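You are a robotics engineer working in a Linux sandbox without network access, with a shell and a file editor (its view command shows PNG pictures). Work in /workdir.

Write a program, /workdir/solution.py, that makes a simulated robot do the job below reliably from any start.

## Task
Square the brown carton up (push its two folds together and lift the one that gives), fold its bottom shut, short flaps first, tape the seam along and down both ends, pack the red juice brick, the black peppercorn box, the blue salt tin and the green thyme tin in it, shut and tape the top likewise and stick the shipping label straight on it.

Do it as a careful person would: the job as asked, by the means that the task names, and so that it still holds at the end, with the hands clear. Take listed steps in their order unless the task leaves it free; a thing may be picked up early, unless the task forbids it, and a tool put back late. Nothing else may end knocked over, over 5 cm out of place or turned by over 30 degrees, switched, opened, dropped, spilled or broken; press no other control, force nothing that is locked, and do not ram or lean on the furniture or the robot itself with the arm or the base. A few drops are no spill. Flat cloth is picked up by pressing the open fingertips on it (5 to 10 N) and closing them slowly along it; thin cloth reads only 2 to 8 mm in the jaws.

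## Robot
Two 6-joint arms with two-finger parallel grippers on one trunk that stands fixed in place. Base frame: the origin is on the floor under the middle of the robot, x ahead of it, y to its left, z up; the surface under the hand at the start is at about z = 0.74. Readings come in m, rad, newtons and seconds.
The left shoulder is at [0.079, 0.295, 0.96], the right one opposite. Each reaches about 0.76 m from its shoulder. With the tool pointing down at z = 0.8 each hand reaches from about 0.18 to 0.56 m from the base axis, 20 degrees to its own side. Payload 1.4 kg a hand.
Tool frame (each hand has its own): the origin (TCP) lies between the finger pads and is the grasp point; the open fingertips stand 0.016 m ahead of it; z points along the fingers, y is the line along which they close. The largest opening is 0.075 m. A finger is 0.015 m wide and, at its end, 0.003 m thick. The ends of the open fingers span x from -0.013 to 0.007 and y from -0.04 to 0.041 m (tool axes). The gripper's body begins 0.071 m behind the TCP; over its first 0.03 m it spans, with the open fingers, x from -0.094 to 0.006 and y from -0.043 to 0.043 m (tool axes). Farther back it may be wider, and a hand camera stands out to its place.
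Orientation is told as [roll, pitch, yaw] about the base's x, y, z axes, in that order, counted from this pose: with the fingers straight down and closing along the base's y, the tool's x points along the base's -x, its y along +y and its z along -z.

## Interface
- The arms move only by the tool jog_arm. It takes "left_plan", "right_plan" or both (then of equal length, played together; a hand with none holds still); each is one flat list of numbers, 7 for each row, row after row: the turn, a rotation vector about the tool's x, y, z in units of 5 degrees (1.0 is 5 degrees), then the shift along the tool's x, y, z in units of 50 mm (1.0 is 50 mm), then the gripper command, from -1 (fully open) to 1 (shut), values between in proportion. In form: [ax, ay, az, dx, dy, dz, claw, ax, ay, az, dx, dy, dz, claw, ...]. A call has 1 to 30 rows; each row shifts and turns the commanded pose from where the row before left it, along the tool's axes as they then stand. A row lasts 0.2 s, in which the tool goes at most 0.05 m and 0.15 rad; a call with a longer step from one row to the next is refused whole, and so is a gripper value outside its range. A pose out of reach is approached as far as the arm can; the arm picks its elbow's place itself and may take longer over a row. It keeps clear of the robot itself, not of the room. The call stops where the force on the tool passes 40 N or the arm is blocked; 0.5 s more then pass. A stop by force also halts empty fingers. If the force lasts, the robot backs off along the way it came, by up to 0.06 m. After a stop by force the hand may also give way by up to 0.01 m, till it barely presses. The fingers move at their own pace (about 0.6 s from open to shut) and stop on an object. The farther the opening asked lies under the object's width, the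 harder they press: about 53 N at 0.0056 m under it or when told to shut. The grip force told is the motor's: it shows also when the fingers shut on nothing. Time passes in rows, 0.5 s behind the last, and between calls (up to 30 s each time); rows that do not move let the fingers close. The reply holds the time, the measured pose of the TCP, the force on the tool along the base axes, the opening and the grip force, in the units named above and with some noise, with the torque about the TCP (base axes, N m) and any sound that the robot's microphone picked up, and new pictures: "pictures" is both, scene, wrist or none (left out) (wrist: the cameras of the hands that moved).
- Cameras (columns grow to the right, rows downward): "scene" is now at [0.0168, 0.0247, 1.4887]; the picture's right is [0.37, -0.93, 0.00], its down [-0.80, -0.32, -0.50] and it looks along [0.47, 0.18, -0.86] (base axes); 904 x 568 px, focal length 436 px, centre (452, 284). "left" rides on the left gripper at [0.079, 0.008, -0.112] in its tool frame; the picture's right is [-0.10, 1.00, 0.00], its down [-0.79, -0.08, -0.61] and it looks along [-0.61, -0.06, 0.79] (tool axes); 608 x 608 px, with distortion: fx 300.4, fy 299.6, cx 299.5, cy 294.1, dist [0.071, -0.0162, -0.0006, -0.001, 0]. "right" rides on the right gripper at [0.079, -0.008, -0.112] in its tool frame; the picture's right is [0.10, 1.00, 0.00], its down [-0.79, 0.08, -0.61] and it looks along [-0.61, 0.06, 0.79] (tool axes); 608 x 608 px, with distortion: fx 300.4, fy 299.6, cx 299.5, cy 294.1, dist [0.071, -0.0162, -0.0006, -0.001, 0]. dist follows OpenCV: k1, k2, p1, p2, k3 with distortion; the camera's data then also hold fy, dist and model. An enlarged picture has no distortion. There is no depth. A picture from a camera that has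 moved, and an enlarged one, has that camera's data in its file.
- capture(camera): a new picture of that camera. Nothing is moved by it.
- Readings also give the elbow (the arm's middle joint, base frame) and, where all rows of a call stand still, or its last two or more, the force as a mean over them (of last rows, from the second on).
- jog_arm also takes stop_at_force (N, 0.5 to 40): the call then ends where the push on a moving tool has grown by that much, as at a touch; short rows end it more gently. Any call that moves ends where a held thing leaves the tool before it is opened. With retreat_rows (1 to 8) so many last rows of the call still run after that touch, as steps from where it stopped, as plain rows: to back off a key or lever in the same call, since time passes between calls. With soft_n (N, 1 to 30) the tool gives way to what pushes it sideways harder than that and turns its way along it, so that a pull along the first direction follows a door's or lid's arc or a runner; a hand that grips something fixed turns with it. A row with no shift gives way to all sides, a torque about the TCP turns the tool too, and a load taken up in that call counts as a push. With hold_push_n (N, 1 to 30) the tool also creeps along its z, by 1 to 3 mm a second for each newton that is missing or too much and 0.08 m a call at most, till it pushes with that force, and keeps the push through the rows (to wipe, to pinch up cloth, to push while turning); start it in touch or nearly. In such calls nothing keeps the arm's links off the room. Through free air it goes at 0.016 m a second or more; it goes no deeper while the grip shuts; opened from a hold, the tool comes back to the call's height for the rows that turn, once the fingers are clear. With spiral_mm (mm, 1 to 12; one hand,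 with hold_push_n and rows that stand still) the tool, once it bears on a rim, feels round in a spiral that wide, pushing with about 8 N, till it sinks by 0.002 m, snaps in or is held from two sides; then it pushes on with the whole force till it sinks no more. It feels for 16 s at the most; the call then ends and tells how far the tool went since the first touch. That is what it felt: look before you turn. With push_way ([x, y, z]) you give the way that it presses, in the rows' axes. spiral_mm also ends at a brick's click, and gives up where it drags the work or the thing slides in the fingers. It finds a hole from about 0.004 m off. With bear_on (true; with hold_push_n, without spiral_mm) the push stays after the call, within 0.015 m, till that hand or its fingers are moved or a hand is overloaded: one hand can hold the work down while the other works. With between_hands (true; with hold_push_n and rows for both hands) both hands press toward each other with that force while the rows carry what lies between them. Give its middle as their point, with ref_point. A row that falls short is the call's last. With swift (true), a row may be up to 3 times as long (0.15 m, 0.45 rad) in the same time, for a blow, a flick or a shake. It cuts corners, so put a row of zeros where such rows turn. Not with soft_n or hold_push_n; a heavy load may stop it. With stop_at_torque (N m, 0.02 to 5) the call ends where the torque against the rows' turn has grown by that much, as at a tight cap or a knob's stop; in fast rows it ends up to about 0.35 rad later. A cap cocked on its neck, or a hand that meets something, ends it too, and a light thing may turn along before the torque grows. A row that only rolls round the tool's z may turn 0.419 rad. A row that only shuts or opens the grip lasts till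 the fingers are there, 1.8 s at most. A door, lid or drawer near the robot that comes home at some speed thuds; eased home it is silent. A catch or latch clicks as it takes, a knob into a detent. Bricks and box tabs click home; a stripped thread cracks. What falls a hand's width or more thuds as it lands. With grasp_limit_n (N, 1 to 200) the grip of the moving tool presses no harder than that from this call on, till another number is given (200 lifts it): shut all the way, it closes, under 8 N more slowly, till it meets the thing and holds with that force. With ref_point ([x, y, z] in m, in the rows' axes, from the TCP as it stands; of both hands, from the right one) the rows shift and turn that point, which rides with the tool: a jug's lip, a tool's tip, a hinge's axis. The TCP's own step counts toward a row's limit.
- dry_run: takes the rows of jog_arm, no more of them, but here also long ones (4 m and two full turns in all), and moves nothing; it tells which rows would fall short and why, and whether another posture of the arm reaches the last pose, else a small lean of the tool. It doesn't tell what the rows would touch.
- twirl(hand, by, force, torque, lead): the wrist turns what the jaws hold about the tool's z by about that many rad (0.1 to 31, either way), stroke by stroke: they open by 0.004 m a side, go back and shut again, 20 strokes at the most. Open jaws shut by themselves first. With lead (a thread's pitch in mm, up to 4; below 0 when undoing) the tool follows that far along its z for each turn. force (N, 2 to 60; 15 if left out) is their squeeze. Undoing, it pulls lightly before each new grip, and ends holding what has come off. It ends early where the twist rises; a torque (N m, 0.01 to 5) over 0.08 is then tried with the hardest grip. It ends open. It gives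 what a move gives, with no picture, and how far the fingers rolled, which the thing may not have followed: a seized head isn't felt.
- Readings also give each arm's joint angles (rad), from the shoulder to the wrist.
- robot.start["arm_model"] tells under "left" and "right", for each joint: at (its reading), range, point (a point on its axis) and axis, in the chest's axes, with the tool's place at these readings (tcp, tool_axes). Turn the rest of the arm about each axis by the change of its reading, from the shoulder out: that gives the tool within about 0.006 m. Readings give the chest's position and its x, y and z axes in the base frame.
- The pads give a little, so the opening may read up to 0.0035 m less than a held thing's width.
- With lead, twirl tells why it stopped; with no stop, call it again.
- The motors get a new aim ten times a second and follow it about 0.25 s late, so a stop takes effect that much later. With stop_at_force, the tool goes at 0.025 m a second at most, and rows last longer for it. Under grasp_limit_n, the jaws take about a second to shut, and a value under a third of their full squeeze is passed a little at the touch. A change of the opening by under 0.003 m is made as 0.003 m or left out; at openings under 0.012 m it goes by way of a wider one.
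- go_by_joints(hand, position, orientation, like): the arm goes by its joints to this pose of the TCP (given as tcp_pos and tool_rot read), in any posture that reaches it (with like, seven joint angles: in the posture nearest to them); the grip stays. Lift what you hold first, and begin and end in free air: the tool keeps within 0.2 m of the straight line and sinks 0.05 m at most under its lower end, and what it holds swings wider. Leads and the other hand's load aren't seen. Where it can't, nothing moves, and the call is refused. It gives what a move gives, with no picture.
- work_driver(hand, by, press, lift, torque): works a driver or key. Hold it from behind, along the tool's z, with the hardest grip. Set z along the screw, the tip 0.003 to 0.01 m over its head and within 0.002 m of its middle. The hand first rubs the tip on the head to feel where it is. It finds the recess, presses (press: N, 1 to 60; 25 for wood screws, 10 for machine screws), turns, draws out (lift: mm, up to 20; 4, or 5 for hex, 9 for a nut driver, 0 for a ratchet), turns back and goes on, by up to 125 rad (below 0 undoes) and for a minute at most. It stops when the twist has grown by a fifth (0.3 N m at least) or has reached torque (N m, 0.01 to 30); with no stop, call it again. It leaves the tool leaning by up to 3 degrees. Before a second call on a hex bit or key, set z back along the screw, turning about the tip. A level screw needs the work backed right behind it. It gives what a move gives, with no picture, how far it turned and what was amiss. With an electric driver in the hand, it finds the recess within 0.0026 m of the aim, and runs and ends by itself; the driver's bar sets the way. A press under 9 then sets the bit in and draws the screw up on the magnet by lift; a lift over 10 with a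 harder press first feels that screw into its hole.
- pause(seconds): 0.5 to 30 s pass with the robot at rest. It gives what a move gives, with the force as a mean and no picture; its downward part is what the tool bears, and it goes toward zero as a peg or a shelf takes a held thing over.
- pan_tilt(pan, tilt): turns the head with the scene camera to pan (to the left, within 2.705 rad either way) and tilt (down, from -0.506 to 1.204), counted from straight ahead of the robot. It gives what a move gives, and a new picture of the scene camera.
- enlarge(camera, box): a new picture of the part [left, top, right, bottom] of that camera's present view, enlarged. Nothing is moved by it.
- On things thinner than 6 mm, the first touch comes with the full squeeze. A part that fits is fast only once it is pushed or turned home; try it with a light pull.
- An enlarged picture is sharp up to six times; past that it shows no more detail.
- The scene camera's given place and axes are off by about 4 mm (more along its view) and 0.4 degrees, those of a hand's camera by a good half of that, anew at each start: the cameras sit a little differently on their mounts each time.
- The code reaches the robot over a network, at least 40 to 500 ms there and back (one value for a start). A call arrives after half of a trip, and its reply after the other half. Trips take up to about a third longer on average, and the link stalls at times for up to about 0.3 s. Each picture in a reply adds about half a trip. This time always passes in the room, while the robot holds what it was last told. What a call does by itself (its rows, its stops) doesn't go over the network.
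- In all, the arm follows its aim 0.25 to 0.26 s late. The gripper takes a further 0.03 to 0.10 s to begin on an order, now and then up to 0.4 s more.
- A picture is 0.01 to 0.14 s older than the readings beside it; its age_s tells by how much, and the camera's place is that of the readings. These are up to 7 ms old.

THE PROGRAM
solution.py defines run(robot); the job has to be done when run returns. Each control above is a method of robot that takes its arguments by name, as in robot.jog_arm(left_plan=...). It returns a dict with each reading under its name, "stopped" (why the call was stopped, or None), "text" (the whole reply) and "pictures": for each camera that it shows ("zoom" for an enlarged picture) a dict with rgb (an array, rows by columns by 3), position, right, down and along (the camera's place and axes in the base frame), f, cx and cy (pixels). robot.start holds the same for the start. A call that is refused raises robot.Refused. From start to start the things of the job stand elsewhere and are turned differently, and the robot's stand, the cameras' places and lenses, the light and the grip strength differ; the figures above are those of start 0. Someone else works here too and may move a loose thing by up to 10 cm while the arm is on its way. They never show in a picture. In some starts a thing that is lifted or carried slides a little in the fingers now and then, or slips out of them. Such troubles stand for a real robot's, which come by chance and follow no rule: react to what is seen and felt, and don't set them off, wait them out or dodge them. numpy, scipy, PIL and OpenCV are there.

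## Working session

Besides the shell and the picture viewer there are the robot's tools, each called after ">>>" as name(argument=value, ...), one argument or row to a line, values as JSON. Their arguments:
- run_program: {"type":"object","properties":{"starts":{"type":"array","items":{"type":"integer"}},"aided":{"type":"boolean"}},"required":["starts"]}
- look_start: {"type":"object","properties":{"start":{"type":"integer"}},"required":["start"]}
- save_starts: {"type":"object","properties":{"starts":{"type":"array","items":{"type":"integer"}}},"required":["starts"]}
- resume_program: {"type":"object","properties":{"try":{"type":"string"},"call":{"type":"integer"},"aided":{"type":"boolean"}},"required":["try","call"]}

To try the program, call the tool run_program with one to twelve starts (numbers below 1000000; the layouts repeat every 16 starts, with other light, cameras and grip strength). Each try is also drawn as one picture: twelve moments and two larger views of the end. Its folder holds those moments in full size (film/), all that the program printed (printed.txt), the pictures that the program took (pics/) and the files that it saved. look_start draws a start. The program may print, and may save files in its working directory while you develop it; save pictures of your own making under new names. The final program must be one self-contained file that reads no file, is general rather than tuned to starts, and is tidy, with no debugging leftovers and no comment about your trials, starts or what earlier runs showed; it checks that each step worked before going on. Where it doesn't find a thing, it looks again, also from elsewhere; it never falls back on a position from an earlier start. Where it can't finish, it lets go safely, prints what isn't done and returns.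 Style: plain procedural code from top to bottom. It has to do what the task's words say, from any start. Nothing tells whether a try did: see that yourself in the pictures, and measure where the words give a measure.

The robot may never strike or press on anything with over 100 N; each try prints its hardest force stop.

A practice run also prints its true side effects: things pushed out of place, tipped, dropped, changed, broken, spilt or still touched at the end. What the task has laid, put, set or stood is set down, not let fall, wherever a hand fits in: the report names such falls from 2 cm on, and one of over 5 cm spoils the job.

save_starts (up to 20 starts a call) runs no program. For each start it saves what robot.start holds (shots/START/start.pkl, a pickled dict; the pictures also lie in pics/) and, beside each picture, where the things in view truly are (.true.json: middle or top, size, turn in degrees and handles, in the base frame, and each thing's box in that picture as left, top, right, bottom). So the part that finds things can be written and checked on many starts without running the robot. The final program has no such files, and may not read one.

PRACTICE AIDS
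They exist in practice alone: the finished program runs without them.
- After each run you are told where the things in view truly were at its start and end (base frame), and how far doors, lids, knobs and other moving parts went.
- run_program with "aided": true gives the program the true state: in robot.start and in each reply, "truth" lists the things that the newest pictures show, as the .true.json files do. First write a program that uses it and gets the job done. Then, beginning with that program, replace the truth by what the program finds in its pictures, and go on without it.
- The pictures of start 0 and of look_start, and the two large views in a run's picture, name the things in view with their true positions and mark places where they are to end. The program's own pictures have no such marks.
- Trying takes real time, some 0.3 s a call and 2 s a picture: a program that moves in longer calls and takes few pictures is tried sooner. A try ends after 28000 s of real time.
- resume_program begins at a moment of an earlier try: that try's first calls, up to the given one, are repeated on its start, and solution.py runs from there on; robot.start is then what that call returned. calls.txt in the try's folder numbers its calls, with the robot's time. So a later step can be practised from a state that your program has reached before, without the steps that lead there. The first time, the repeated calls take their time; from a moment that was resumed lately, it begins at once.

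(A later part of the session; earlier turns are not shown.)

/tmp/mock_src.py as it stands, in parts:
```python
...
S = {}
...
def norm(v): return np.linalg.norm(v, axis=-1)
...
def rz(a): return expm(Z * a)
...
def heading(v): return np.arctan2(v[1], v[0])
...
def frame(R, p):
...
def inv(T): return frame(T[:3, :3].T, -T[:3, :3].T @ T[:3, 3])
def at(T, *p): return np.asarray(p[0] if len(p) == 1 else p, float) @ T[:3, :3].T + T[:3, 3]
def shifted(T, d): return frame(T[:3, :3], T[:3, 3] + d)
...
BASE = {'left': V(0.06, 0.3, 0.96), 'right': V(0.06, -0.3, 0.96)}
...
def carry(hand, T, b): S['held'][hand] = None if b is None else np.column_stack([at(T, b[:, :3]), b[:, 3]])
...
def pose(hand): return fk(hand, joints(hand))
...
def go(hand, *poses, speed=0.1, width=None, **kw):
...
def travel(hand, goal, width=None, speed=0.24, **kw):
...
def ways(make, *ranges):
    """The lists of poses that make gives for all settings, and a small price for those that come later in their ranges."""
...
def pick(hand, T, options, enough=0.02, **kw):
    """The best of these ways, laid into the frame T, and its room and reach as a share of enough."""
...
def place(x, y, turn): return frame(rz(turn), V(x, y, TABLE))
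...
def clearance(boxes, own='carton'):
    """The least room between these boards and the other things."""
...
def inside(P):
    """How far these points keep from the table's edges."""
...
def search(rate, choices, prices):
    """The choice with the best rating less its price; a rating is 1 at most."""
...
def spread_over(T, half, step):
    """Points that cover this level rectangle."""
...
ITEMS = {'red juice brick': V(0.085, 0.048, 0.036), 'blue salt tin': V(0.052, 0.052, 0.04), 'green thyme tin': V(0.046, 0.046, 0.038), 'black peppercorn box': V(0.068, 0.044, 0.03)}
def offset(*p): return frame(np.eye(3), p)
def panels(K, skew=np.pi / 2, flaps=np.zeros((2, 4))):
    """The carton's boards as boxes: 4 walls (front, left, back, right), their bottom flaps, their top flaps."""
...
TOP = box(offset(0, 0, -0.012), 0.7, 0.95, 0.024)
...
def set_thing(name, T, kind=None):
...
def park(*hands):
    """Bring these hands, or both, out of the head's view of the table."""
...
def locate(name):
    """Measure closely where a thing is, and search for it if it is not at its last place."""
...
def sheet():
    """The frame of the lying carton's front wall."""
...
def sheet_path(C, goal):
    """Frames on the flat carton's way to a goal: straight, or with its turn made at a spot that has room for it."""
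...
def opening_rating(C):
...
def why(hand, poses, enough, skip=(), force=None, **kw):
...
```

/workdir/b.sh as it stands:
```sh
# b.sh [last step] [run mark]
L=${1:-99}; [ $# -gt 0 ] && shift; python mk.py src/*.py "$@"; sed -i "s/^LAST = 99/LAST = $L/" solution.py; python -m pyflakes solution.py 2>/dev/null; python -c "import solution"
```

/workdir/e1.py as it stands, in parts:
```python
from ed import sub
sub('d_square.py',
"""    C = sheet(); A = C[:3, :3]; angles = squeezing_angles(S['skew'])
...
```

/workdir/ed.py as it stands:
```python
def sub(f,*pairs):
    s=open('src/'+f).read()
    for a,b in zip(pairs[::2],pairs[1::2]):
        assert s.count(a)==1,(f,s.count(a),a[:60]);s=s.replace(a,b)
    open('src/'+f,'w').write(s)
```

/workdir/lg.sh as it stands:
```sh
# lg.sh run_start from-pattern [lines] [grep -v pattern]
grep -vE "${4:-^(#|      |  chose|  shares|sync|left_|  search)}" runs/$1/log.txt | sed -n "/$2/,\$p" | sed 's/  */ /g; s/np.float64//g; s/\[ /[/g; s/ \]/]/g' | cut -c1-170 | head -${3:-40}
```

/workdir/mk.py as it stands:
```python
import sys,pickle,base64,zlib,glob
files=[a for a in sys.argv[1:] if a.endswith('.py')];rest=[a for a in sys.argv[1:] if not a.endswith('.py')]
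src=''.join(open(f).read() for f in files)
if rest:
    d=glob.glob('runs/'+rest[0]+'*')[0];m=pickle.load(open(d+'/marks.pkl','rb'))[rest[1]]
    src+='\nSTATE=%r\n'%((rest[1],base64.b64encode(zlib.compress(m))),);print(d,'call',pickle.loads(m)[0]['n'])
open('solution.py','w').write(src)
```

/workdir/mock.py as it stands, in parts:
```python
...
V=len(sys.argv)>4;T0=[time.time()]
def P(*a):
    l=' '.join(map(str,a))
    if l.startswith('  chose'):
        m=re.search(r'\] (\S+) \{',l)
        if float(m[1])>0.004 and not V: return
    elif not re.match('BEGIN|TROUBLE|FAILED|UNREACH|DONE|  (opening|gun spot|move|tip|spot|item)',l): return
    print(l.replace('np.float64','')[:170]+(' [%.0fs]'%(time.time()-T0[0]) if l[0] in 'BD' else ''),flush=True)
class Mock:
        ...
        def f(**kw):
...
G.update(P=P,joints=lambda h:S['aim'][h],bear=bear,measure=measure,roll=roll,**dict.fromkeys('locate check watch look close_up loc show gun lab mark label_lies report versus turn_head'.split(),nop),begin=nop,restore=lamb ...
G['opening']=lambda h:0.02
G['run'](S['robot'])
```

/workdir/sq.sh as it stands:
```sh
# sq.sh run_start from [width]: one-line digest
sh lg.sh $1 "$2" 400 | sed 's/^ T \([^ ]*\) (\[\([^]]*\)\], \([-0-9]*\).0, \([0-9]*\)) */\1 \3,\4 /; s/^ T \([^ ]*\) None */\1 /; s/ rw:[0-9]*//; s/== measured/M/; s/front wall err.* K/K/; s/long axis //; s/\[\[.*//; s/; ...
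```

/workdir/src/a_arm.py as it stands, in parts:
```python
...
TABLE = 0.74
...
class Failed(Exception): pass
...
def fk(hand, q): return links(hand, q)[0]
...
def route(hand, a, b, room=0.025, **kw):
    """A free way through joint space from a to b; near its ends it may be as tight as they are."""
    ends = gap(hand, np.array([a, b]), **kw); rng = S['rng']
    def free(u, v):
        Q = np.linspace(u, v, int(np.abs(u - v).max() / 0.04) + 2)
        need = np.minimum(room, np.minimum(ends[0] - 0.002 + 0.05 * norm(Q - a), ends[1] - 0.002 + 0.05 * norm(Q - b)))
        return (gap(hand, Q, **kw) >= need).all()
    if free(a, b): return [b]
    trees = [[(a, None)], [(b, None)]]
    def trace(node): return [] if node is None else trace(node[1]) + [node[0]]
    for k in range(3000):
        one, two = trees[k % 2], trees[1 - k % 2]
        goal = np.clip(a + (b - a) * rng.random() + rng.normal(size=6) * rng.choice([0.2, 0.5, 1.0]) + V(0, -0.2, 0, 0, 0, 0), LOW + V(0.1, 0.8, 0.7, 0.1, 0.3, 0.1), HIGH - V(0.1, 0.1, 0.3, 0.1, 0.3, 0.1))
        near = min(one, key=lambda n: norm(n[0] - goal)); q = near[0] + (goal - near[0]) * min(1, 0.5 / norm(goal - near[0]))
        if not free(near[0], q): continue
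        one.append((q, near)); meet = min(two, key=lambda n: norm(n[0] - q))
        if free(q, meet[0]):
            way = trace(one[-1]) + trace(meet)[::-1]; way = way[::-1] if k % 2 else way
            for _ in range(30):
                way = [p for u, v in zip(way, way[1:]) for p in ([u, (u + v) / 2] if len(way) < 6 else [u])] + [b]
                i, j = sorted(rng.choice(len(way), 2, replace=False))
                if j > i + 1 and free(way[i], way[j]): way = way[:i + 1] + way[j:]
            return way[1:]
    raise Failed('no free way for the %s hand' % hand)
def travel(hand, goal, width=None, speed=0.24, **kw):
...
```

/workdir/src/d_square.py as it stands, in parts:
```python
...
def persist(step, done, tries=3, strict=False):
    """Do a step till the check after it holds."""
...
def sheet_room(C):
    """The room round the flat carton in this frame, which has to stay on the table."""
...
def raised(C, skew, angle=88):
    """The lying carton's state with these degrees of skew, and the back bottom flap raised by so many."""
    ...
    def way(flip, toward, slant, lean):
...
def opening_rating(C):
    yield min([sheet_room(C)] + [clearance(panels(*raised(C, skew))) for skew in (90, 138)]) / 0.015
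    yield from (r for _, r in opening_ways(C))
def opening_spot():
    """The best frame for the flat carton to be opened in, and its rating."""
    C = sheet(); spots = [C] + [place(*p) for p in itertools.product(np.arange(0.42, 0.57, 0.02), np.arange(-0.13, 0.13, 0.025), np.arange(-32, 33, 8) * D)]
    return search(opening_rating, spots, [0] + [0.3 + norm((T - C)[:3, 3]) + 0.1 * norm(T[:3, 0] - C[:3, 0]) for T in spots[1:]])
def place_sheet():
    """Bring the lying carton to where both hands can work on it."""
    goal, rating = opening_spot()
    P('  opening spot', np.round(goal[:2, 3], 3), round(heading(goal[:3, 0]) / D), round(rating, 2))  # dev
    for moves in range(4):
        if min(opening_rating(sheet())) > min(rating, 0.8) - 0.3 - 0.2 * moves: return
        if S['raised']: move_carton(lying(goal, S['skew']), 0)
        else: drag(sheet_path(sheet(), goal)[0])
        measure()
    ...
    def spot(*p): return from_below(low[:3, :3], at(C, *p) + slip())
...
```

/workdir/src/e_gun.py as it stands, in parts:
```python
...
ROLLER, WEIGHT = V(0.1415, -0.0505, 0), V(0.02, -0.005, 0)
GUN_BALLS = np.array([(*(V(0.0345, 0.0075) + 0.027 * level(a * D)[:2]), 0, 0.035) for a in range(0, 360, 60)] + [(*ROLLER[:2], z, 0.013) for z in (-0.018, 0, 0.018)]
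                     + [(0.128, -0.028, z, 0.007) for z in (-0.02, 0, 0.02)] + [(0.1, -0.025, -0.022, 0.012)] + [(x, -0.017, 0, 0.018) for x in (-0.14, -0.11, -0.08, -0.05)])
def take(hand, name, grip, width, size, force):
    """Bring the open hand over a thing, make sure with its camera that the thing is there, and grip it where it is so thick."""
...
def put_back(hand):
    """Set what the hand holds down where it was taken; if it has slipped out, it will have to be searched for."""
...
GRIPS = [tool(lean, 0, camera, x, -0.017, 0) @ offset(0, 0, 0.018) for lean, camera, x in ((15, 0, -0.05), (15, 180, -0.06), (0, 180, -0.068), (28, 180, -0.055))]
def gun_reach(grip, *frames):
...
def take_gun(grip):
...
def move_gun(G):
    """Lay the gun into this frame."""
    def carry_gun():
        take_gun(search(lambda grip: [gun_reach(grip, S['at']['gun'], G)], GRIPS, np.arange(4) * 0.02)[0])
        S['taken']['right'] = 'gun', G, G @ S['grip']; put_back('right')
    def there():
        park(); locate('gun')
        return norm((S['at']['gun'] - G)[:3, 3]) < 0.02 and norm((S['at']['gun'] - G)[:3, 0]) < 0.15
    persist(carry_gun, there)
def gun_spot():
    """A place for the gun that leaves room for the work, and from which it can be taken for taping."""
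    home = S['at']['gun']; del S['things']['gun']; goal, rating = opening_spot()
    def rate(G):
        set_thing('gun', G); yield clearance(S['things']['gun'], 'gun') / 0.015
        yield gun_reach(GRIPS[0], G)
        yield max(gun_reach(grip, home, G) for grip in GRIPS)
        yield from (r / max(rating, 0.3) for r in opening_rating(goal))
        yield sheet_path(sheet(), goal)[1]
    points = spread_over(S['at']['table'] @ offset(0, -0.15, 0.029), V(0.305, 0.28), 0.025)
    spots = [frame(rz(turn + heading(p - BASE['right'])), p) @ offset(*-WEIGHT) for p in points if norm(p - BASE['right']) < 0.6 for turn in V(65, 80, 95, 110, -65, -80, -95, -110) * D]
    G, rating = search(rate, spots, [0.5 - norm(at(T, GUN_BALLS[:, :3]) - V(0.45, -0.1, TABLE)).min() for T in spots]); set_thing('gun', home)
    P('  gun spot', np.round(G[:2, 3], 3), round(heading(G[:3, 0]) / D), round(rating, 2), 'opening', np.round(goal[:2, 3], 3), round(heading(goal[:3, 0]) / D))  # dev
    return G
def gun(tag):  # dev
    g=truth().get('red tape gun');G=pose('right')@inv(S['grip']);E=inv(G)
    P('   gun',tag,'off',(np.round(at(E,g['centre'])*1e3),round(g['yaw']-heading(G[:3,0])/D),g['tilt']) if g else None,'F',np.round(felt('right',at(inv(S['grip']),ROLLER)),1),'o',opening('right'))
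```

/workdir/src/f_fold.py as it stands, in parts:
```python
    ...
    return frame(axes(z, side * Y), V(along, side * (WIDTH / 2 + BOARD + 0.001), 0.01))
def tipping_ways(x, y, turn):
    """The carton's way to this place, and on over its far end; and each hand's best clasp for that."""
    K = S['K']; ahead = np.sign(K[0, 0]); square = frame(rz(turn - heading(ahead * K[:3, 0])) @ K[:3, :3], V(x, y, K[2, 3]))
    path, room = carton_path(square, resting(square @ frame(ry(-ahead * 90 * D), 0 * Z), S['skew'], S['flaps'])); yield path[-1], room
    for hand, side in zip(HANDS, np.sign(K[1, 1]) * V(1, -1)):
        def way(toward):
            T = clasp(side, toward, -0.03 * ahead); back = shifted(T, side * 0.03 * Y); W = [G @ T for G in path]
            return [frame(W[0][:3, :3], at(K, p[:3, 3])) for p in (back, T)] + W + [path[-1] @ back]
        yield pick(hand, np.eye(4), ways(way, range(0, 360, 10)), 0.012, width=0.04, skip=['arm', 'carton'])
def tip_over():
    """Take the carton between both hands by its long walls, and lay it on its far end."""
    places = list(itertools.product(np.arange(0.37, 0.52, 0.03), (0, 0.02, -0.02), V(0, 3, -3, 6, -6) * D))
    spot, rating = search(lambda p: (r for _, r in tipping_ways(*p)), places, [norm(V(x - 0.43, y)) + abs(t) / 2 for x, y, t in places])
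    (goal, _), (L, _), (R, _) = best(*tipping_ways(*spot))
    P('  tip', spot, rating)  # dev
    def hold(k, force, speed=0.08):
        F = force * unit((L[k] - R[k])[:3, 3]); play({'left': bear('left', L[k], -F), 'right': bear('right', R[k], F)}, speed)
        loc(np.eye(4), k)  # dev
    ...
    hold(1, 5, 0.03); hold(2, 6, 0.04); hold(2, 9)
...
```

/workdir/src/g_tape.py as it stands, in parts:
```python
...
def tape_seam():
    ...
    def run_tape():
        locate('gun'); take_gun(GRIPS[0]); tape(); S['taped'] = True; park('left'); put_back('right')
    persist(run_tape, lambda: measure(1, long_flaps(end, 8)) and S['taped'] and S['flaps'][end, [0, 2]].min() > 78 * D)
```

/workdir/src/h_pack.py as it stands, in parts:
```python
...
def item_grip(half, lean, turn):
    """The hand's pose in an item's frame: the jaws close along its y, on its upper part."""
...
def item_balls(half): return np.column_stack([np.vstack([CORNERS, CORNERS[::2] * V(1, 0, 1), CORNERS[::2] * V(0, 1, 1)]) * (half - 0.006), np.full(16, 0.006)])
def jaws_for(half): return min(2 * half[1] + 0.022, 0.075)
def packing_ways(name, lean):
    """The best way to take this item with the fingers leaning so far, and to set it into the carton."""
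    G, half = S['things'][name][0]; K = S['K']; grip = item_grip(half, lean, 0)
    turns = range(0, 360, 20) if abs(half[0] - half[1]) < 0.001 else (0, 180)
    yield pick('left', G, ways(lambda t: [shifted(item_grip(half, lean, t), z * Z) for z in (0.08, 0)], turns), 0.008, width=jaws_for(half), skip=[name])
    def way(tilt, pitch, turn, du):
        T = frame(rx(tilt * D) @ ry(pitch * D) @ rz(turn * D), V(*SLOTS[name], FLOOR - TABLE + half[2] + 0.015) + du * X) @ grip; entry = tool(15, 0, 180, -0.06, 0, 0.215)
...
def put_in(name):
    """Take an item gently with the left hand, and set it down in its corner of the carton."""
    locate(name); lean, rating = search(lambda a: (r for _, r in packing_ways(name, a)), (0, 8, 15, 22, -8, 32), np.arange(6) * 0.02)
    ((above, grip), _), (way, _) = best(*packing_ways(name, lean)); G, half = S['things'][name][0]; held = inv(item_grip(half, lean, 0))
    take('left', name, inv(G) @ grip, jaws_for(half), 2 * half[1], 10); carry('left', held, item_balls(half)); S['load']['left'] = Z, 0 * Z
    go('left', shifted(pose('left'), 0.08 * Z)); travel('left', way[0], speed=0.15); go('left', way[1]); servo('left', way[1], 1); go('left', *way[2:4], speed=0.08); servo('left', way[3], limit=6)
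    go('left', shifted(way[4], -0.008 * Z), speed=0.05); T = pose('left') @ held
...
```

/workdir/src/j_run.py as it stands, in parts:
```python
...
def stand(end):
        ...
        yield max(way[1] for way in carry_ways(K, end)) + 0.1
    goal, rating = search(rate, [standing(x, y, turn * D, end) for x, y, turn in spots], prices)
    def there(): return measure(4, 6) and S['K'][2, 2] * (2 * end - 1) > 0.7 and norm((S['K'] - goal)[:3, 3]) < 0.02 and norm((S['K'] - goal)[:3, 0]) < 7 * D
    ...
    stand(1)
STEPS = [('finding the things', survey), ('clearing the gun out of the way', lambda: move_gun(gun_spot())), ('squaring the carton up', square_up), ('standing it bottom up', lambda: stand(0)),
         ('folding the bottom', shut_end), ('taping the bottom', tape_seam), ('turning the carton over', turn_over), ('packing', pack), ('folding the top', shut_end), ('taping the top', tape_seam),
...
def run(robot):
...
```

```bash
cd /workdir && python - <<'E'
from ed import sub
sub('d_square.py',"""    yield min([sheet_room(C)] + [clearance(panels(*raised(C, skew))) for skew in (90, 138)]) / 0.015
""","""    yield min(sheet_room(C), inside(at(C, [(-0.14, -0.2, 0), (-0.11, -0.07, 0), (-0.06, 0.115, 0)]))) / 0.015
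    yield from (clearance(panels(*raised(C, skew))) / 0.015 for skew in (138, 90))
""","""def opening_spot():
    \"\"\"The best frame for the flat carton to be opened in, and its rating.\"\"\"
""","""def opening_spots():
    \"\"\"The frames that the flat carton may be opened in, and their prices.\"\"\"
""","    return search(opening_rating, spots, [0] +","    return spots, np.array([0] +","for T in spots[1:]])","for T in spots[1:]])",
"    goal, rating = opening_spot()\n","    goal, rating = make_room(opening_rating, *opening_spots())\n")
sub('e_gun.py',"""def gun_spot():
    \"\"\"A place for the gun that leaves room for the work, and from which it can be taken for taping.\"\"\"
    home = S['at']['gun']; del S['things']['gun']; goal, rating = opening_spot()
""","""def gun_spot():
    \"\"\"A place for the gun that leaves room for the work, and from which it can be taken for taping.\"\"\"
    home = S['at']['gun']; things = dict(S['things']); del S['things']['gun']; goal, rating, in_the_way = plan_room(opening_rating, *opening_spots())
    for name in in_the_way: del S['things'][name]
""","; set_thing('gun', home)\n","; set_thing('gun', home); S['things'] = things\n")
sub('h_pack.py',"""def packing_ways(name, lean):
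    \"\"\"The best way to take this item with the fingers leaning so far, and to set it into the carton.\"\"\"
    G, half = S['things'][name][0]; K = S['K']; grip = item_grip(half, lean, 0)
    turns = range(0, 360, 20) if abs(half[0] - half[1]) < 0.001 else (0, 180)
    yield pick('left', G, ways(lambda t: [shifted(item_grip(half, lean, t), z * Z) for z in (0.08, 0)], turns), 0.008, width=jaws_for(half), skip=[name])
""","""LEANS = 0, 8, 15, 22, -8, 32
def taking_way(name, G, lean):
    \"\"\"The best way down onto this item in this frame, with the fingers leaning so far.\"\"\"
    half = S['things'][name][0][1]; turns = range(0, 360, 20) if abs(half[0] - half[1]) < 0.001 else (0, 180)
    return pick('left', G, ways(lambda t: [shifted(item_grip(half, lean, t), z * Z) for z in (0.08, 0)], turns), 0.008, width=jaws_for(half), skip=[name])
def take_item(name, lean):
    G, half = S['things'][name][0]; (_, grip), _ = best(taking_way(name, G, lean))[0]
    take('left', name, inv(G) @ grip, jaws_for(half), 2 * half[1], 10); carry('left', inv(item_grip(half, lean, 0)), item_balls(half)); S['load']['left'] = Z, 0 * Z
    go('left', shifted(pose('left'), 0.08 * Z))
def move_item(name, work):
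    \"\"\"Set an item down on a free spot, far from the place of the work.\"\"\"
    def carry_item():
        locate(name); G, half = S['things'][name][0]; lean = search(lambda a: [taking_way(name, G, a)[1]], LEANS, np.arange(6) * 0.02)[0]
        def rate(T):
            yield min(inside(T[:3, 3]) - 0.04, clearance([(shifted(T, half[2] * Z), half)], name) - 0.02) / 0.03
            yield from (taking_way(name, T, lean)[1], taking_way(name, T, 8)[1])
        spots = [frame(rz(heading(p - BASE['left'])), p) for p in spread_over(S['at']['table'] @ offset(0, 0, half[2]), TOP[1], 0.025) if 0.22 < norm((p - BASE['left'])[:2]) < 0.52 and p[0] > 0.2]
        goal = search(rate, spots, [0.5 - min(norm((T - work)[:2, 3]), 0.5) for T in spots])[0]; (_, down), _ = best(taking_way(name, goal, lean))[0]
        P('  item', name, np.round(G[:2, 3], 3), np.round(goal[:2, 3], 3), lean)  # dev
        take_item(name, lean); S['taken']['left'] = name, down @ inv(S['taken']['left'][2]) @ S['taken']['left'][1], down; put_back('left')
    def seen():
        park(); locate(name)
        return True
    persist(carry_item, seen, strict=True)
def plan_room(rate, choices, prices):
    \"\"\"The best choice, its rating, and the items that have to be moved for it, if that helps much.\"\"\"
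    choice, rating = search(rate, choices, prices); items = {name: S['things'].pop(name) for name in ITEMS if name in S['things'] and rating < 0.75}; in_the_way = []
    other, better = search(rate, choices, prices) if items else (choice, rating)
    if better > rating + 0.25:
        choice, rating = other, better
        for name in items:
            S['things'][name] = items[name]
            if search(rate, [choice], [0])[1] < rating - 0.15: in_the_way.append(name); del S['things'][name]
    S['things'].update(items)
    return choice, rating, in_the_way
def make_room(rate, choices, prices):
    \"\"\"The best of these frames for the carton and its rating, with the items moved out of its way.\"\"\"
    choice, rating, in_the_way = plan_room(rate, choices, prices)
    for name in in_the_way: move_item(name, choice)
    return choice, rating
def packing_ways(name, lean):
    \"\"\"The best way to take this item with the fingers leaning so far, and to set it into the carton.\"\"\"
    G, half = S['things'][name][0]; K = S['K']; grip = item_grip(half, lean, 0)
    yield taking_way(name, G, lean)
""","(0, 8, 15, 22, -8, 32), np.arange(6) * 0.02)\n    ((above, grip), _), (way, _)","LEANS, np.arange(6) * 0.02)\n    _, (way, _)",
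"""    take('left', name, inv(G) @ grip, jaws_for(half), 2 * half[1], 10); carry('left', held, item_balls(half)); S['load']['left'] = Z, 0 * Z
    go('left', shifted(pose('left'), 0.08 * Z)); travel(""","""    take_item(name, lean); travel(""")
sub('j_run.py',"goal, rating = search(rate, [standing","goal, rating = make_room(rate, [standing")
sub('f_fold.py',"""def tipping_ways(x, y, turn):""","def tipping_ways(spot):","frame(rz(turn - heading(ahead * K[:3, 0])) @ K[:3, :3], V(x, y, K[2, 3]))","frame(rz(heading(spot[:3, 0]) - heading(ahead * K[:3, 0])) @ K[:3, :3], V(*spot[:2, 3], K[2, 3]))",
"spot, rating = search(lambda p: (r for _, r in tipping_ways(*p)), places,","spot, rating = make_room(lambda T: (r for _, r in tipping_ways(T)), [place(*p) for p in places],","best(*tipping_ways(*spot))","best(*tipping_ways(spot))","P('  tip', spot, rating)","P('  tip', np.round(spot[:2, 3], 3), rating)")
s=open('mock.py').read()
s=s.replace("""    if l.startswith('  chose'):
        m=re.search(r'\\] (\\S+) \\{',l)
        if float(m[1])>0.004 and not V: return
    elif not""","""    if l.startswith('  chose'):
        if not V: return
    elif not""").replace("G['opening']=","""best0=G['best']
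def best(*rated):
    r=[round(float(x[1]),1) for x in rated]
    if min(r)<0.5: print('   low',sys._getframe(1).f_code.co_name,r)
    return best0(*rated)
G['best']=best
G['opening']=""").replace("'BEGIN|TROUBLE","('BEGIN|'*V+'TROUBLE").replace("tip|spot|item)',l)","tip|spot|item)'),l)")
open('mock.py','w').write(s)
E
for r in 089_start22 088_start23; do echo $r; python mock.py $r s1 & done; wait
```

```text
089_start22
088_start23
  gun spot [ 0.511 -0.282] -110 0.13 opening [0.48 0.07] 8
  item red juice brick [0.398 0.268] [0.479 0.281] 0
  opening spot [0.44 0.12] 24 0.6
  gun spot [0.242 0.043] 175 0.01 opening [ 0.46 -0.13] 0
  opening spot [ 0.44 -0.13] 8 0.36
  move left [ 0.415 -0.025  0.868] 162 0.59
   low crease_flap [0.4]
   low lock_short_flaps [1.0, 1.0, -0.1]
  tip [0.43 0.  ] 0.8151951847640597
   low drag [1.0, -0.7]
   low open_carton [1.0, 0.4, 1.0, 1.0]
  move left [ 0.4   -0.085  0.868] 162 0.61
   low crease_flap [0.2]
   low lock_short_flaps [1.0, 1.0, -0.1]
TROUBLE no free way for the left hand
  move right [ 0.43  -0.045  0.795] 157 0.82
   low crease_flap [0.4]
   low lock_short_flaps [1.0, 1.0, 0.1]
UNREACHABLE left [-0.4902  1.0423  0.578   1.5392 -0.3609 -1.7004] -0.00418152464739574
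DONE [62s]
TROUBLE no free way for the right hand
TROUBLE no free way for the right hand
TROUBLE no free way for the right hand
Stopped, as no free way for the right hand. Not done: taping the bottom, turning the carton over, packing, folding the top, taping the top, sticking the label on, putting the gun back.
FAILED taping the bottom no free way for the right hand
```

```bash
cd /workdir && python - <<'E'
from ed import sub
s=open('src/e_gun.py').read()
a=s.index('def gun_spot');b=s.index('def gun(tag)')
s=s[:a]+'''def gun_spot(ratings, otherwise):
    """The best frame for the gun that leaves the work these ratings; one from which it can't be taken for taping is rated otherwise."""
    now = S['at']['gun']
    def rate(G):
        set_thing('gun', G); yield 1 if G is now else clearance(S['things']['gun'], 'gun') / 0.015
        yield max(gun_reach(GRIPS[0], G), otherwise)
        yield max(gun_reach(grip, now, G) for grip in GRIPS)
        yield max(gun_reach(grip, S['home']['gun'], G) for grip in GRIPS)
        yield from ratings()
    points = spread_over(S['at']['table'] @ offset(0, -0.15, 0.029), V(0.305, 0.28), 0.025)
    spots = [frame(rz(turn * D + heading(p - BASE['right'])), p) @ offset(*-WEIGHT) for p in points if norm(p - BASE['right']) < 0.62 for turn in range(-110, 111, 15)]
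    G, rating = search(rate, [now] + spots, [0] + [0.25 - 0.5 * min(norm(at(T, GUN_BALLS[:, :3]) - V(0.43, -0.05, TABLE)).min(), 0.4) for T in spots]); set_thing('gun', now)
    P('  gun spot', np.round(G[:2, 3], 3), round(heading(G[:3, 0]) / D), round(rating, 2), 'ready', round(gun_reach(GRIPS[0], G), 1))  # dev
    return G
def clear_gun():
    """Lay the gun where it is out of the way while the carton is opened."""
    things = dict(S['things']); del S['things']['gun']; goal, rating, in_the_way = plan_room(opening_rating, *opening_spots())
    for name in in_the_way: del S['things'][name]
    P('  opening', np.round(goal[:2, 3], 3), round(heading(goal[:3, 0]) / D), round(rating, 2), in_the_way)  # dev
    def ratings():
        yield from (r + 1 - rating for r in opening_rating(goal))
        yield sheet_path(sheet(), goal)[1]
    G = gun_spot(ratings, 0.6); S['things'] = things; move_gun(G)
'''+s[b:]
open('src/e_gun.py','w').write(s)
sub('e_gun.py',"    persist(carry_gun, there)","    if not np.allclose(G, S['at']['gun']): persist(carry_gun, there)")
sub('j_run.py',"lambda: move_gun(gun_spot())","clear_gun")
sub('g_tape.py',"        locate('gun'); take_gun(GRIPS[0]);","        locate('gun')\n        if gun_reach(GRIPS[0], S['at']['gun']) < 0.6: move_gun(gun_spot(lambda: [clearance(S['things']['carton']) / 0.1], -2))\n        take_gun(GRIPS[0]);")
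sub('a_arm.py',"    raise Failed('no free way for the %s hand' % hand)","    P('TROUBLE route', np.round(a, 2), np.round(b, 2), ends, why(hand, fk(hand, np.array([a, b])), 0.02, **kw), [f.name for f in __import__('traceback').extract_stack()[-5:-2]])  # dev\n    raise Failed('no free way for the %s hand' % hand)")
E
cat > mm.sh <<'E'
# mm.sh mark last run... : mock runs, two at a time, one line each
m=$1; l=$2; shift; shift
printf '%s\n' "$@" | OMP_NUM_THREADS=1 OPENBLAS_NUM_THREADS=1 xargs -P2 -I{} sh -c "python mock.py {} $m $l > /tmp/mock_{}.txt 2>&1"
for r in "$@"; do echo "$r: $(sed 's/  */ /g; s/\[ /[/g; s/ \]/]/g' /tmp/mock_$r.txt | grep -v ^Stopped | tr '\n' '|' | cut -c1-${W:-900})"; done
E
sh mm.sh s1 99 089_start22 088_start23
```

```text
089_start22:  opening [0.48 0.07] 8 1 []| gun spot [0.556 -0.279] 11 0.6 ready -72.1| opening spot [0.48 0.07] 8 1| move left [0.415 -0.025 0.868] 162 0.59| low crease_flap [0.4]| low lock_short_flaps [1.0, 1.0, -0.1]| gun spot [0.61 -0.264] 60 1 ready 1.0| tip [0.43 0.] 0.8151951847640597| move right [0.43 -0.045 0.795] 157 0.9| low crease_flap [0.4]| low lock_short_flaps [1.0, 1.0, 0.1]|UNREACHABLE left [-0.4902 1.0423 0.578 1.5392 -0.3609 -1.7004] -0.00418152464739574|DONE [64s]|
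088_start23:  opening [0.46 -0.13] 0 0.62 []| gun spot [0.503 -0.471] 4 0.6 ready -69.6| opening spot [0.46 -0.13] 0 0.62| move left [0.4 -0.005 0.868] 162 1.0| low crease_flap [0.4]| low lock_short_flaps [1.0, 1.0, -0.1]| gun spot [0.228 -0.428] 21 0.49 ready 0.8| tip [0.4 0.] 1| move right [0.43 -0.005 0.795] -23 0.9| low put_in [-158.5, 1.0]|TROUBLE the hands cannot reach that| low put_in [-158.5, 1.0]|TROUBLE the hands cannot reach that| low put_in [-158.5, 1.0]|TROUBLE the hands cannot reach that|TROUBLE the hands cannot reach that|FAILED packing the hands cannot reach that|
```

```bash
cd /workdir && sh lg.sh 088_start23 'BEGIN finding' 60 | grep -E 'hunt|at |watch' | tail -12; ls runs/088_start23/pics | grep png | sed -n '38,60p' | tr '\n' ' '; sh b.sh 4
```

```text
 at green 0.23 [0.254 -0.492 0.763] 90 err [65 -673 4] 0
 hunt green thyme tin 0.49
 hunt green thyme tin 0.23
 hunt green thyme tin 0
 hunt green thyme tin 0.48
 hunt green thyme tin 0.24
 hunt green thyme tin 0
 hunt green thyme tin 0.42
 hunt green thyme tin 0.65
 at green [0.184 0.18 0.759] 19 err [-5 -1 0] 0
 at green 0.47 [0.188 0.179 0.759] 21 err [-1 -2 0] 0
 at green 0.84 [0.184 0.179 0.759] 40 err [-5 -2 0] 0
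063_right.png 066_right.png 068_right.png 070_right.png 074_right.png 076_right.png 078_right.png 081_right.png 084_right.png 086_right.png 089_right.png 091_right.png 093_zoom.png 095_scene.png 096_zoom.png 097_scene.png 098_zoom.png 099_scene.png 100_zoom.png 101_scene.png 102_zoom.png 103_zoom.png 104_zoom.png 
```

>>> run_program(
  starts=[22,16,26],
  aided=true,
)

```text
start 22: the program ran to its end; ended at 287 s after 181 calls; force stops 4, the hardest at 40 N; side effects: none; picture: runs/090_start22/film.png
truly, at the start (base frame, m): red juice brick middle [0.398, 0.269, 0.758], turned 2.0 degrees; brown carton inside top [0.458, 0.1, 0.818], turned -90.0 degrees; black peppercorn box middle [0.41, 0.37, 0.755], turned 0.0 degrees; blue salt tin middle [0.594, 0.443, 0.76], turned -133.0 degrees; green thyme tin middle [0.488, 0.39, 0.759], turned -179.0 degrees; shipping label middle [0.65, 0.3, 0.815], turned -90.0 degrees; brown carton back bottom flap middle [0.414, -0.05, 0.751], turned to 0.0 degrees (shut 90.0, open 0.0); brown carton right bottom flap middle [0.418, -0.08, 0.744], turned to -0.0 degrees (shut 90.0, open 0.0); brown carton front bottom flap middle [0.414, 0.1, 0.742], turned to 0.0 degrees (shut 90.0, open 0.0); brown carton left bottom flap middle [0.418, 0.13, 0.748], turned to 0.0 degrees (shut 90.0, open 0.0); brown carton back wall middle [0.505, -0.05, 0.751], turned to 178.0 degrees (shut 90.0, open 0.0); brown carton left wall middle [0.505, 0.13, 0.748], turned to 2.0 degrees (shut 90.0, open 0.0); brown carton back top flap middle [0.596, -0.05, 0.751], turned to 0.0 degrees (shut 90.0, open 0.0); brown carton front top flap middle [0.596, 0.1, 0.742], turned to 0.0 degrees (shut 90.0, open 0.0);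 brown carton left top flap middle [0.592, 0.13, 0.748], turned to 0.0 degrees (shut 90.0, open 0.0); red tape gun middle [0.554, -0.281, 0.769], turned 10.0 degrees
truly, at the end (base frame, m): brown carton middle [0.461, 0.076, 0.742], turned -72.0 degrees; red juice brick middle [0.398, 0.269, 0.758], turned 2.0 degrees; brown carton inside top [0.416, 0.061, 0.818], turned -72.0 degrees; black peppercorn box middle [0.41, 0.37, 0.755], turned 0.0 degrees; blue salt tin middle [0.594, 0.443, 0.76], turned -133.0 degrees; green thyme tin middle [0.488, 0.39, 0.759], turned -179.0 degrees; shipping label middle [0.65, 0.3, 0.815], turned -90.0 degrees; purple shallot pot middle [0.4, -0.47, 0.76], turned 90.0 degrees; green chives pot middle [0.4, -0.545, 0.76], turned 90.0 degrees; blue thyme pot middle [0.475, -0.47, 0.76], turned 90.0 degrees
truly, parts that move: brown carton back bottom flap turns from 90 (shut) to 0 (open) degrees: 0 at the start, 0 to 0.5 on the way, 0.5 at the end; brown carton right bottom flap turns from 90 (shut) to 0 (open) degrees: -0 at the start, -0 to -0 on the way, -0 at the end; brown carton front bottom flap turns from 90 (shut) to 0 (open) degrees: 0 at the start, 0 to 0 on the way, 0 at the end; brown carton left bottom flap turns from 90 (shut) to 0 (open) degrees: 0 at the start, 0 to 0 on the way, 0 at the end; brown carton back wall turns from 90 (shut) to 0 (open) degrees: 178 at the start, 178 to 178 on the way, 178 at the end; brown carton left wall turns from 90 (shut) to 0 (open) degrees: 2 at the start, 2 to 2 on the way, 2 at the end; brown carton back top flap turns from 90 (shut) to 0 (open) degrees: 0 at the start, 0 to 0 on the way, 0 at the end; brown carton front top flap turns from 90 (shut) to 0 (open) degrees: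 0 at the start, 0 to 0 on the way, 0 at the end
Stopped, as stopped in row 2 (right hand): the force on the tool passed its limit at 40 N (the readings are from after the stop); the commanded pose is now the measured one. Not done: squaring the carton up, standing it bottom up, folding the bottom, taping the bottom, turning the carton over, packing, folding the top, taping the top, sticking the label on, putting the gun back.

start 16: the program ran to its end; ended at 343 s after 202 calls; force stops 4, the hardest at 40 N; side effects: none; picture: runs/090_start16/film.png
truly, at the start (base frame, m): brown carton middle [0.449, -0.025, 0.742], turned -124.0 degrees; red juice brick middle [0.367, 0.168, 0.758], turned -97.0 degrees; brown carton inside top [0.41, 0.001, 0.818], turned -124.0 degrees; black peppercorn box middle [0.488, 0.368, 0.755], turned 29.0 degrees; blue salt tin middle [0.378, 0.344, 0.76], turned 135.0 degrees; green thyme tin middle [0.45, 0.18, 0.759], turned -50.0 degrees; shipping label middle [0.592, 0.208, 0.815], turned -95.0 degrees; brown carton back bottom flap middle [0.289, -0.098, 0.751], turned to 0.0 degrees (shut 90.0, open 0.0); brown carton right bottom flap middle [0.276, -0.125, 0.744], turned to -0.0 degrees (shut 90.0, open 0.0); brown carton front bottom flap middle [0.373, 0.026, 0.742], turned to 0.0 degrees (shut 90.0, open 0.0); brown carton left bottom flap middle [0.394, 0.049, 0.748], turned to 0.0 degrees (shut 90.0, open 0.0); brown carton back wall middle [0.365, -0.149, 0.751], turned to 178.0 degrees (shut 90.0, open 0.0); brown carton left wall middle [0.466, 0.0, 0.748], turned to 2.0 degrees (shut 90.0, open 0.0); brown carton back top flap middle [0.441, -0.2, 0.751], turned to 0.0 degrees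 (shut 90.0, open 0.0); brown carton front top flap middle [0.525, -0.076, 0.742], turned to 0.0 degrees (shut 90.0, open 0.0); brown carton left top flap middle [0.538, -0.049, 0.748], turned to 0.0 degrees (shut 90.0, open 0.0)
truly, at the end (base frame, m): brown carton middle [0.443, -0.08, 0.742], turned -82.0 degrees; red juice brick middle [0.367, 0.168, 0.758], turned -97.0 degrees; brown carton inside top [0.397, -0.086, 0.818], turned -82.0 degrees; black peppercorn box middle [0.488, 0.368, 0.755], turned 29.0 degrees; blue salt tin middle [0.378, 0.344, 0.76], turned 135.0 degrees; green thyme tin middle [0.45, 0.18, 0.759], turned -50.0 degrees; shipping label middle [0.592, 0.208, 0.815], turned -95.0 degrees; brown carton right bottom flap middle [0.381, -0.27, 0.744], turned to -0.0 degrees (shut 90.0, open 0.0); brown carton back bottom flap middle [0.373, -0.241, 0.751], turned to 0.0 degrees (shut 90.0, open 0.0); purple shallot pot middle [0.3, -0.57, 0.76], turned 90.0 degrees; blue thyme pot middle [0.375, -0.57, 0.76], turned 90.0 degrees
truly, parts that move: brown carton back bottom flap turns from 90 (shut) to 0 (open) degrees: 0 at the start, 0 to 0 on the way, 0 at the end; brown carton right bottom flap turns from 90 (shut) to 0 (open) degrees: -0 at the start, -0 to -0 on the way, -0 at the end; brown carton front bottom flap turns from 90 (shut) to 0 (open) degrees: 0 at the start, 0 to 0 on the way, 0 at the end; brown carton left bottom flap turns from 90 (shut) to 0 (open) degrees: 0 at the start, 0 to 0.4 on the way, 0.4 at the end; brown carton back wall turns from 90 (shut) to 0 (open) degrees: 178 at the start, 178 to 178 on the way, 178 at the end; brown carton left wall turns from 90 (shut) to 0 (open) degrees: 2 at the start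, 2 to 2 on the way, 2 at the end; brown carton back top flap turns from 90 (shut) to 0 (open) degrees: 0 at the start, 0 to 0.5 on the way, 0.5 at the end; brown carton front top flap turns from 90 (shut) to 0 (open) degrees: 0 at the start, 0 to 0 on the way, 0 at the end
Stopped, as stopped in row 6 (right hand): the force on the tool passed its limit at 40 N (the readings are from after the stop); the commanded pose is now the measured one. Not done: squaring the carton up, standing it bottom up, folding the bottom, taping the bottom, turning the carton over, packing, folding the top, taping the top, sticking the label on, putting the gun back.

start 26: the program ran to its end; ended at 513 s after 341 calls; force stops 0; side effects: none; picture: runs/090_start26/film.png
truly, at the start (base frame, m): brown carton middle [0.355, 0.0, 0.742], turned -90.0 degrees; red juice brick middle [0.311, 0.171, 0.758], turned 97.0 degrees; brown carton inside top [0.308, 0.0, 0.818], turned -90.0 degrees; black peppercorn box middle [0.47, 0.322, 0.755], turned 13.0 degrees; blue salt tin middle [0.259, 0.268, 0.76], turned -166.0 degrees; green thyme tin middle [0.357, 0.312, 0.759], turned 159.0 degrees; shipping label middle [0.5, 0.2, 0.815], turned -90.0 degrees; brown carton left bottom flap middle [0.268, 0.03, 0.748], turned to 0.0 degrees (shut 90.0, open 0.0); brown carton front bottom flap middle [0.264, 0.0, 0.742], turned to 0.0 degrees (shut 90.0, open 0.0); brown carton left wall middle [0.355, 0.03, 0.748], turned to 2.0 degrees (shut 90.0, open 0.0); brown carton back bottom flap middle [0.264, -0.15, 0.751], turned to 0.0 degrees (shut 90.0, open 0.0); brown carton back wall middle [0.355, -0.15, 0.751], turned to 178.0 degrees (shut 90.0, open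 0.0); brown carton left top flap middle [0.442, 0.03, 0.748], turned to 0.0 degrees (shut 90.0, open 0.0); brown carton front top flap middle [0.446, 0.0, 0.742], turned to 0.0 degrees (shut 90.0, open 0.0); brown carton back top flap middle [0.446, -0.15, 0.751], turned to 0.0 degrees (shut 90.0, open 0.0); label feeder middle [0.526, 0.2, 0.777], turned -90.0 degrees
truly, at the end (base frame, m): brown carton middle [0.396, -0.122, 0.869], turned -26.0 degrees; red juice brick middle [0.311, 0.171, 0.758], turned 97.0 degrees; brown carton inside top [0.429, -0.052, 0.916], turned -26.0 degrees; black peppercorn box middle [0.47, 0.322, 0.755], turned 13.0 degrees; blue salt tin middle [0.259, 0.268, 0.76], turned -166.0 degrees; green thyme tin middle [0.357, 0.312, 0.759], turned 159.0 degrees; shipping label middle [0.5, 0.2, 0.815], turned -90.0 degrees; brown carton front bottom flap middle [0.396, -0.12, 0.96], turned to 1.5 degrees (shut 90.0, open 0.0); brown carton right bottom flap middle [0.496, -0.085, 0.938], turned to 58.5 degrees (shut 90.0, open 0.0); brown carton back bottom flap middle [0.462, 0.014, 0.96], turned to 4.4 degrees (shut 90.0, open 0.0); brown carton left bottom flap middle [0.363, -0.02, 0.937], turned to 59.6 degrees (shut 90.0, open 0.0); blue thyme pot middle [0.325, -0.57, 0.76], turned 90.0 degrees; purple shallot pot middle [0.25, -0.57, 0.76], turned 90.0 degrees
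truly, parts that move: brown carton left bottom flap turns from 90 (shut) to 0 (open) degrees: 0 at the start, -0.4 to 101.4 on the way, 59.6 at the end; brown carton front bottom flap turns from 90 (shut) to 0 (open) degrees: 0 at the start, -3 to 5.4 on the way, 1.5 at the end; brown carton left wall turns from 90 (shut) to 0 (open) degrees: 2 at the start, 2 to 135 on the way, 89.6 at the end; brown carton back bottom flap turns from 90 (shut) to 0 (open) degrees: 0 at the start, -86 to 49.3 on the way, 4.4 at the end; brown carton back wall turns from 90 (shut) to 0 (open) degrees: 178 at the start, 45 to 178 on the way, 90.4 at the end; brown carton left top flap turns from 90 (shut) to 0 (open) degrees: 0 at the start, -2.7 to 0 on the way, -1.5 at the end; brown carton front top flap turns from 90 (shut) to 0 (open) degrees: 0 at the start, -0.2 to 3 on the way, -0.2 at the end; brown carton back top flap turns from 90 (shut) to 0 (open) degrees: 0 at the start, -1.5 to 1.4 on the way, -1.3 at the end
Stopped, as out of reach. Not done: folding the bottom, taping the bottom, turning the carton over, packing, folding the top, taping the top, sticking the label on, putting the gun back.
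```

```bash
cd /workdir && sh sq.sh 090_start26 'BEGIN squaring' 3500; for s in 22 16; do grep -B6 -m2 'stopped in' runs/090_start$s/log.txt | cut -c1-150 | head -9; grep 'chose right' runs/090_start$s/log.txt | tail -1; done
```

```text
BEGIN squaring the carton up 109 160| M 0.98 K [0.354 -0.074 0.746] 90.0 skew 2.2 |STEP open_carton 111 160| opening spot [0.44 -0.105] 8 1|dragged -82,0 | M 0.98 K [0.452 -0.18 0.746] 98.0 skew 2.1 |edge -82,0 | error [0.004 0. -0.0026]|flap -82,0 bbf:-7|flap -81,0 bbf:-16|flap -80,0 bbf:-27|flap -80,0 bbf:-37|flap -79,0 bbf:-34|pinched -76,3 bbf:-35|turn -77,2 bbf:-51 lw:2|turn -77,3 bbf:-66|turn -79,4 bbf:-80|pinned -79,3 bbf:-81 lw:3|back -79,0 bbf:-84 lw:57|TROUBLE the walls do not give| M 0.90 K [0.48 -0.047 0.818] 105.0 skew 90.5 |MARK s3 208|BEGIN standing it bottom up 208 292|STEP <lambda> 208 292| move left [0.415 -0.045 0.869] 162 1.0|down -18,90 bbf:-49 lw:85| M 0.85 K [0.411 -0.044 0.869] 162.1 skew 85.1 |MARK s4 222|BEGIN folding the bottom 222 347|STEP <lambda> 222 347|turn -18,90 bbf:-49 lbf:12 lw:85|turn -18,90 bbf:-49 lbf:25 lw:85|turn -18,90 bbf:-49 lbf:39 lw:85|turn -18,90 bbf:-49 fbf:-2 lbf:52 lw:85|press -18,90 bbf:-49 lbf:50 lw:85|press -18,90 bbf:-49 fbf:-3 lbf:62 lw:86|press -19,90 bbf:-49 lbf:97 lw:87| M 0.85 K [0.416 -0.05 0.869] 161.0 skew 86.7 |STEP <lambda> 239 371|turn -18,90 bbf:-49 ftf:2 lbf:50 lw:86 rbf:15|turn -18,90 bbf:-49 ftf:2 lbf:50 lw:86 rbf:28|turn -18,90 bbf:-49 lbf:50 lw:86 rbf:41|turn -18,90 bbf:-49 lbf:50 lw:86 rbf:54|press -18,90 bbf:-49 lbf:50 lw:87 rbf:60|press -18,90 bbf:-49 lbf:50 lw:87 rbf:78|press -18,90 bbf:-49 lbf:50 lw:87 rbf:85| M 0.73 K [0.406 -0.048 0.869] 161.0 skew 86.4 |MARK creased0 256|STEP lock_short_flaps 256 398|fold -19,90 bbf:-49 lbf:52 lw:86 rbf:46|fold -20,90 bbf:-49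 fbf:-2 lbf:60 lw:86 rbf:57|fold -20,90 bbf:-49 fbf:-3 lbf:74 lw:87 rbf:64|fold -20,90 bbf:-49 lbf:99 lw:87 rbf:78|fold -20,90 bbf:-49 lbf:99 lw:87 rbf:89|fold -20,90 bbf:-49 lbf:99 lw:87 rbf:96|held -20,90 bbf:-49 lbf:98 lw:88 rbf:97|fold -20,90 bbf:-49 lbf:100 lw:88 rbf:98|fold -20,90 bbf:-36 lbf:100 lw:88 rbf:99|fold -20,90 bbf:-15 lbf:101 lw:87 rbf:99|fold -20,90 bbf:8 lbf:101 lw:87 rbf:99|fold -20,90 bbf:30 lbf:101 lw:87 rbf:99|fold -20,90 bbf:49 ftf:2 lbf:101 lw:87 rbf:99|over -17,90 bbf:5 lbf:60 lw:89 rbf:66| M 0.61 K [0.393 -0.115 0.869] 164.0 skew 87.9 |MARK locked0 285|STEP break_crease 285 438|turn -16,90 bbf:4 fbf:5 lbf:60 lw:90 rbf:59|turn -15,94 bbf:4 fbf:5 lbf:60 lw:90 rbf:59|turn -15,96 bbf:4 fbf:5 lbf:60 lw:90 rbf:59|turn -15,98 bbf:4 fbf:5 lbf:60 lw:90 rbf:59| M 0.46 K [0.395 -0.092 0.869] 160.6 skew 91.0 |STEP break_crease 303 459|turn -19,92 bbf:4 fbf:5 lbf:60 lw:90 rbf:59|turn -19,94 bbf:4 fbf:5 lbf:60 lw:90 rbf:59|turn -19,95 bbf:4 fbf:5 lbf:60 lw:90 rbf:59|turn -19,96 bbf:4 fbf:5 lbf:60 lw:90 rbf:59| M 0.55 K [0.412 -0.068 0.869] 157.1 skew 89.2 |STEP break_crease 321 482|turn -23,91 bbf:4 fbf:5 lbf:60 lw:90 rbf:58|turn -23,93 bbf:4 fbf:5 lbf:60 lw:90 rbf:59|turn -23,94 bbf:4 fbf:5 lbf:60 lw:90 rbf:59|turn -23,95 bbf:4 fbf:5 lbf:60 ltf:-3 lw:90 rbf:59|!! None|TROUBLE out of reach|!! None|TROUBLE out of reach|!! None|TROUBLE out of reach|UNREACHABLE left [2.0089 -0.402 1.2462 2.7067 -1.0916 1.952] -1.1716981825538595|!! None|TROUBLE out of reach|FAILED folding the bottom out of reach|

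#107 t=158.8 l p=[ 0.4768 -0.0223  0.7593] F=[ 0.2 -0.6 -2.1] o=0.0401
#108 t=160.9 l p=[ 0.4714 -0.0187  0.7516] F=[  0.7  -0.7 -15.1] o=0.0401
#109 t=164.9 r p=[ 0.3963 -0.1539  0.7968] F=[ 1.  -0.3 -0.8] o=0.0401
#110 t=166.3 r p=[ 0.3946 -0.1549  0.768 ] F=[ 0.1 -0.5 -0.1] o=0.0401
#111 t=167.2 r p=[ 0.3951 -0.1536  0.7678] F=[-1.6 -0.7  1.5] o=0.0401
#112 t=168.2 r p=[ 0.3956 -0.1551  0.7561] F=[ 5.1  0.3 -4.5] o=0.0398
#113 t=170.1 r p=[ 0.4035 -0.1515  0.757 ] F=[ 24.9   1.  -22.5] o=0.0401 stopped in row 6 (right hand): the force on the tool passed its limit at 40 
!! stopped in row 6 (right hand): the force on the tool passed its limit at 40 N (the readings are from after the stop); the commanded pose is now the
  chose right [1, 0] 0.005 {}
#126 t=210.7 l p=[ 0.4422 -0.1716  0.7654] F=[ 1.2 -0.5 -2.5] o=0.0400
#127 t=213.2 l p=[ 0.4388 -0.1685  0.7604] F=[  2.1  -1.4 -14.2] o=0.0396
#128 t=215.9 r p=[ 0.3393 -0.2955  0.7958] F=[ 3.   2.3 -2. ] o=0.0398
#129 t=217.2 r p=[ 0.3391 -0.2944  0.7689] F=[ 1.4  1.1 -0.2] o=0.0398
#130 t=218.1 r p=[ 0.339  -0.2936  0.769 ] F=[-0.5 -0.2  1.4] o=0.0398
#131 t=219.2 r p=[ 0.3371 -0.2921  0.7557] F=[ 5.3  3.9 -6.3] o=0.0396
#132 t=220.8 r p=[ 0.3421 -0.2916  0.7567] F=[ 25.2  21.7 -26.6] o=0.0398 stopped in row 6 (right hand): the force on the tool passed its limit at 40 
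!! stopped in row 6 (right hand): the force on the tool passed its limit at 40 N (the readings are from after the stop); the commanded pose is now the
  chose right [1, 0.5] 0.005 {}
```

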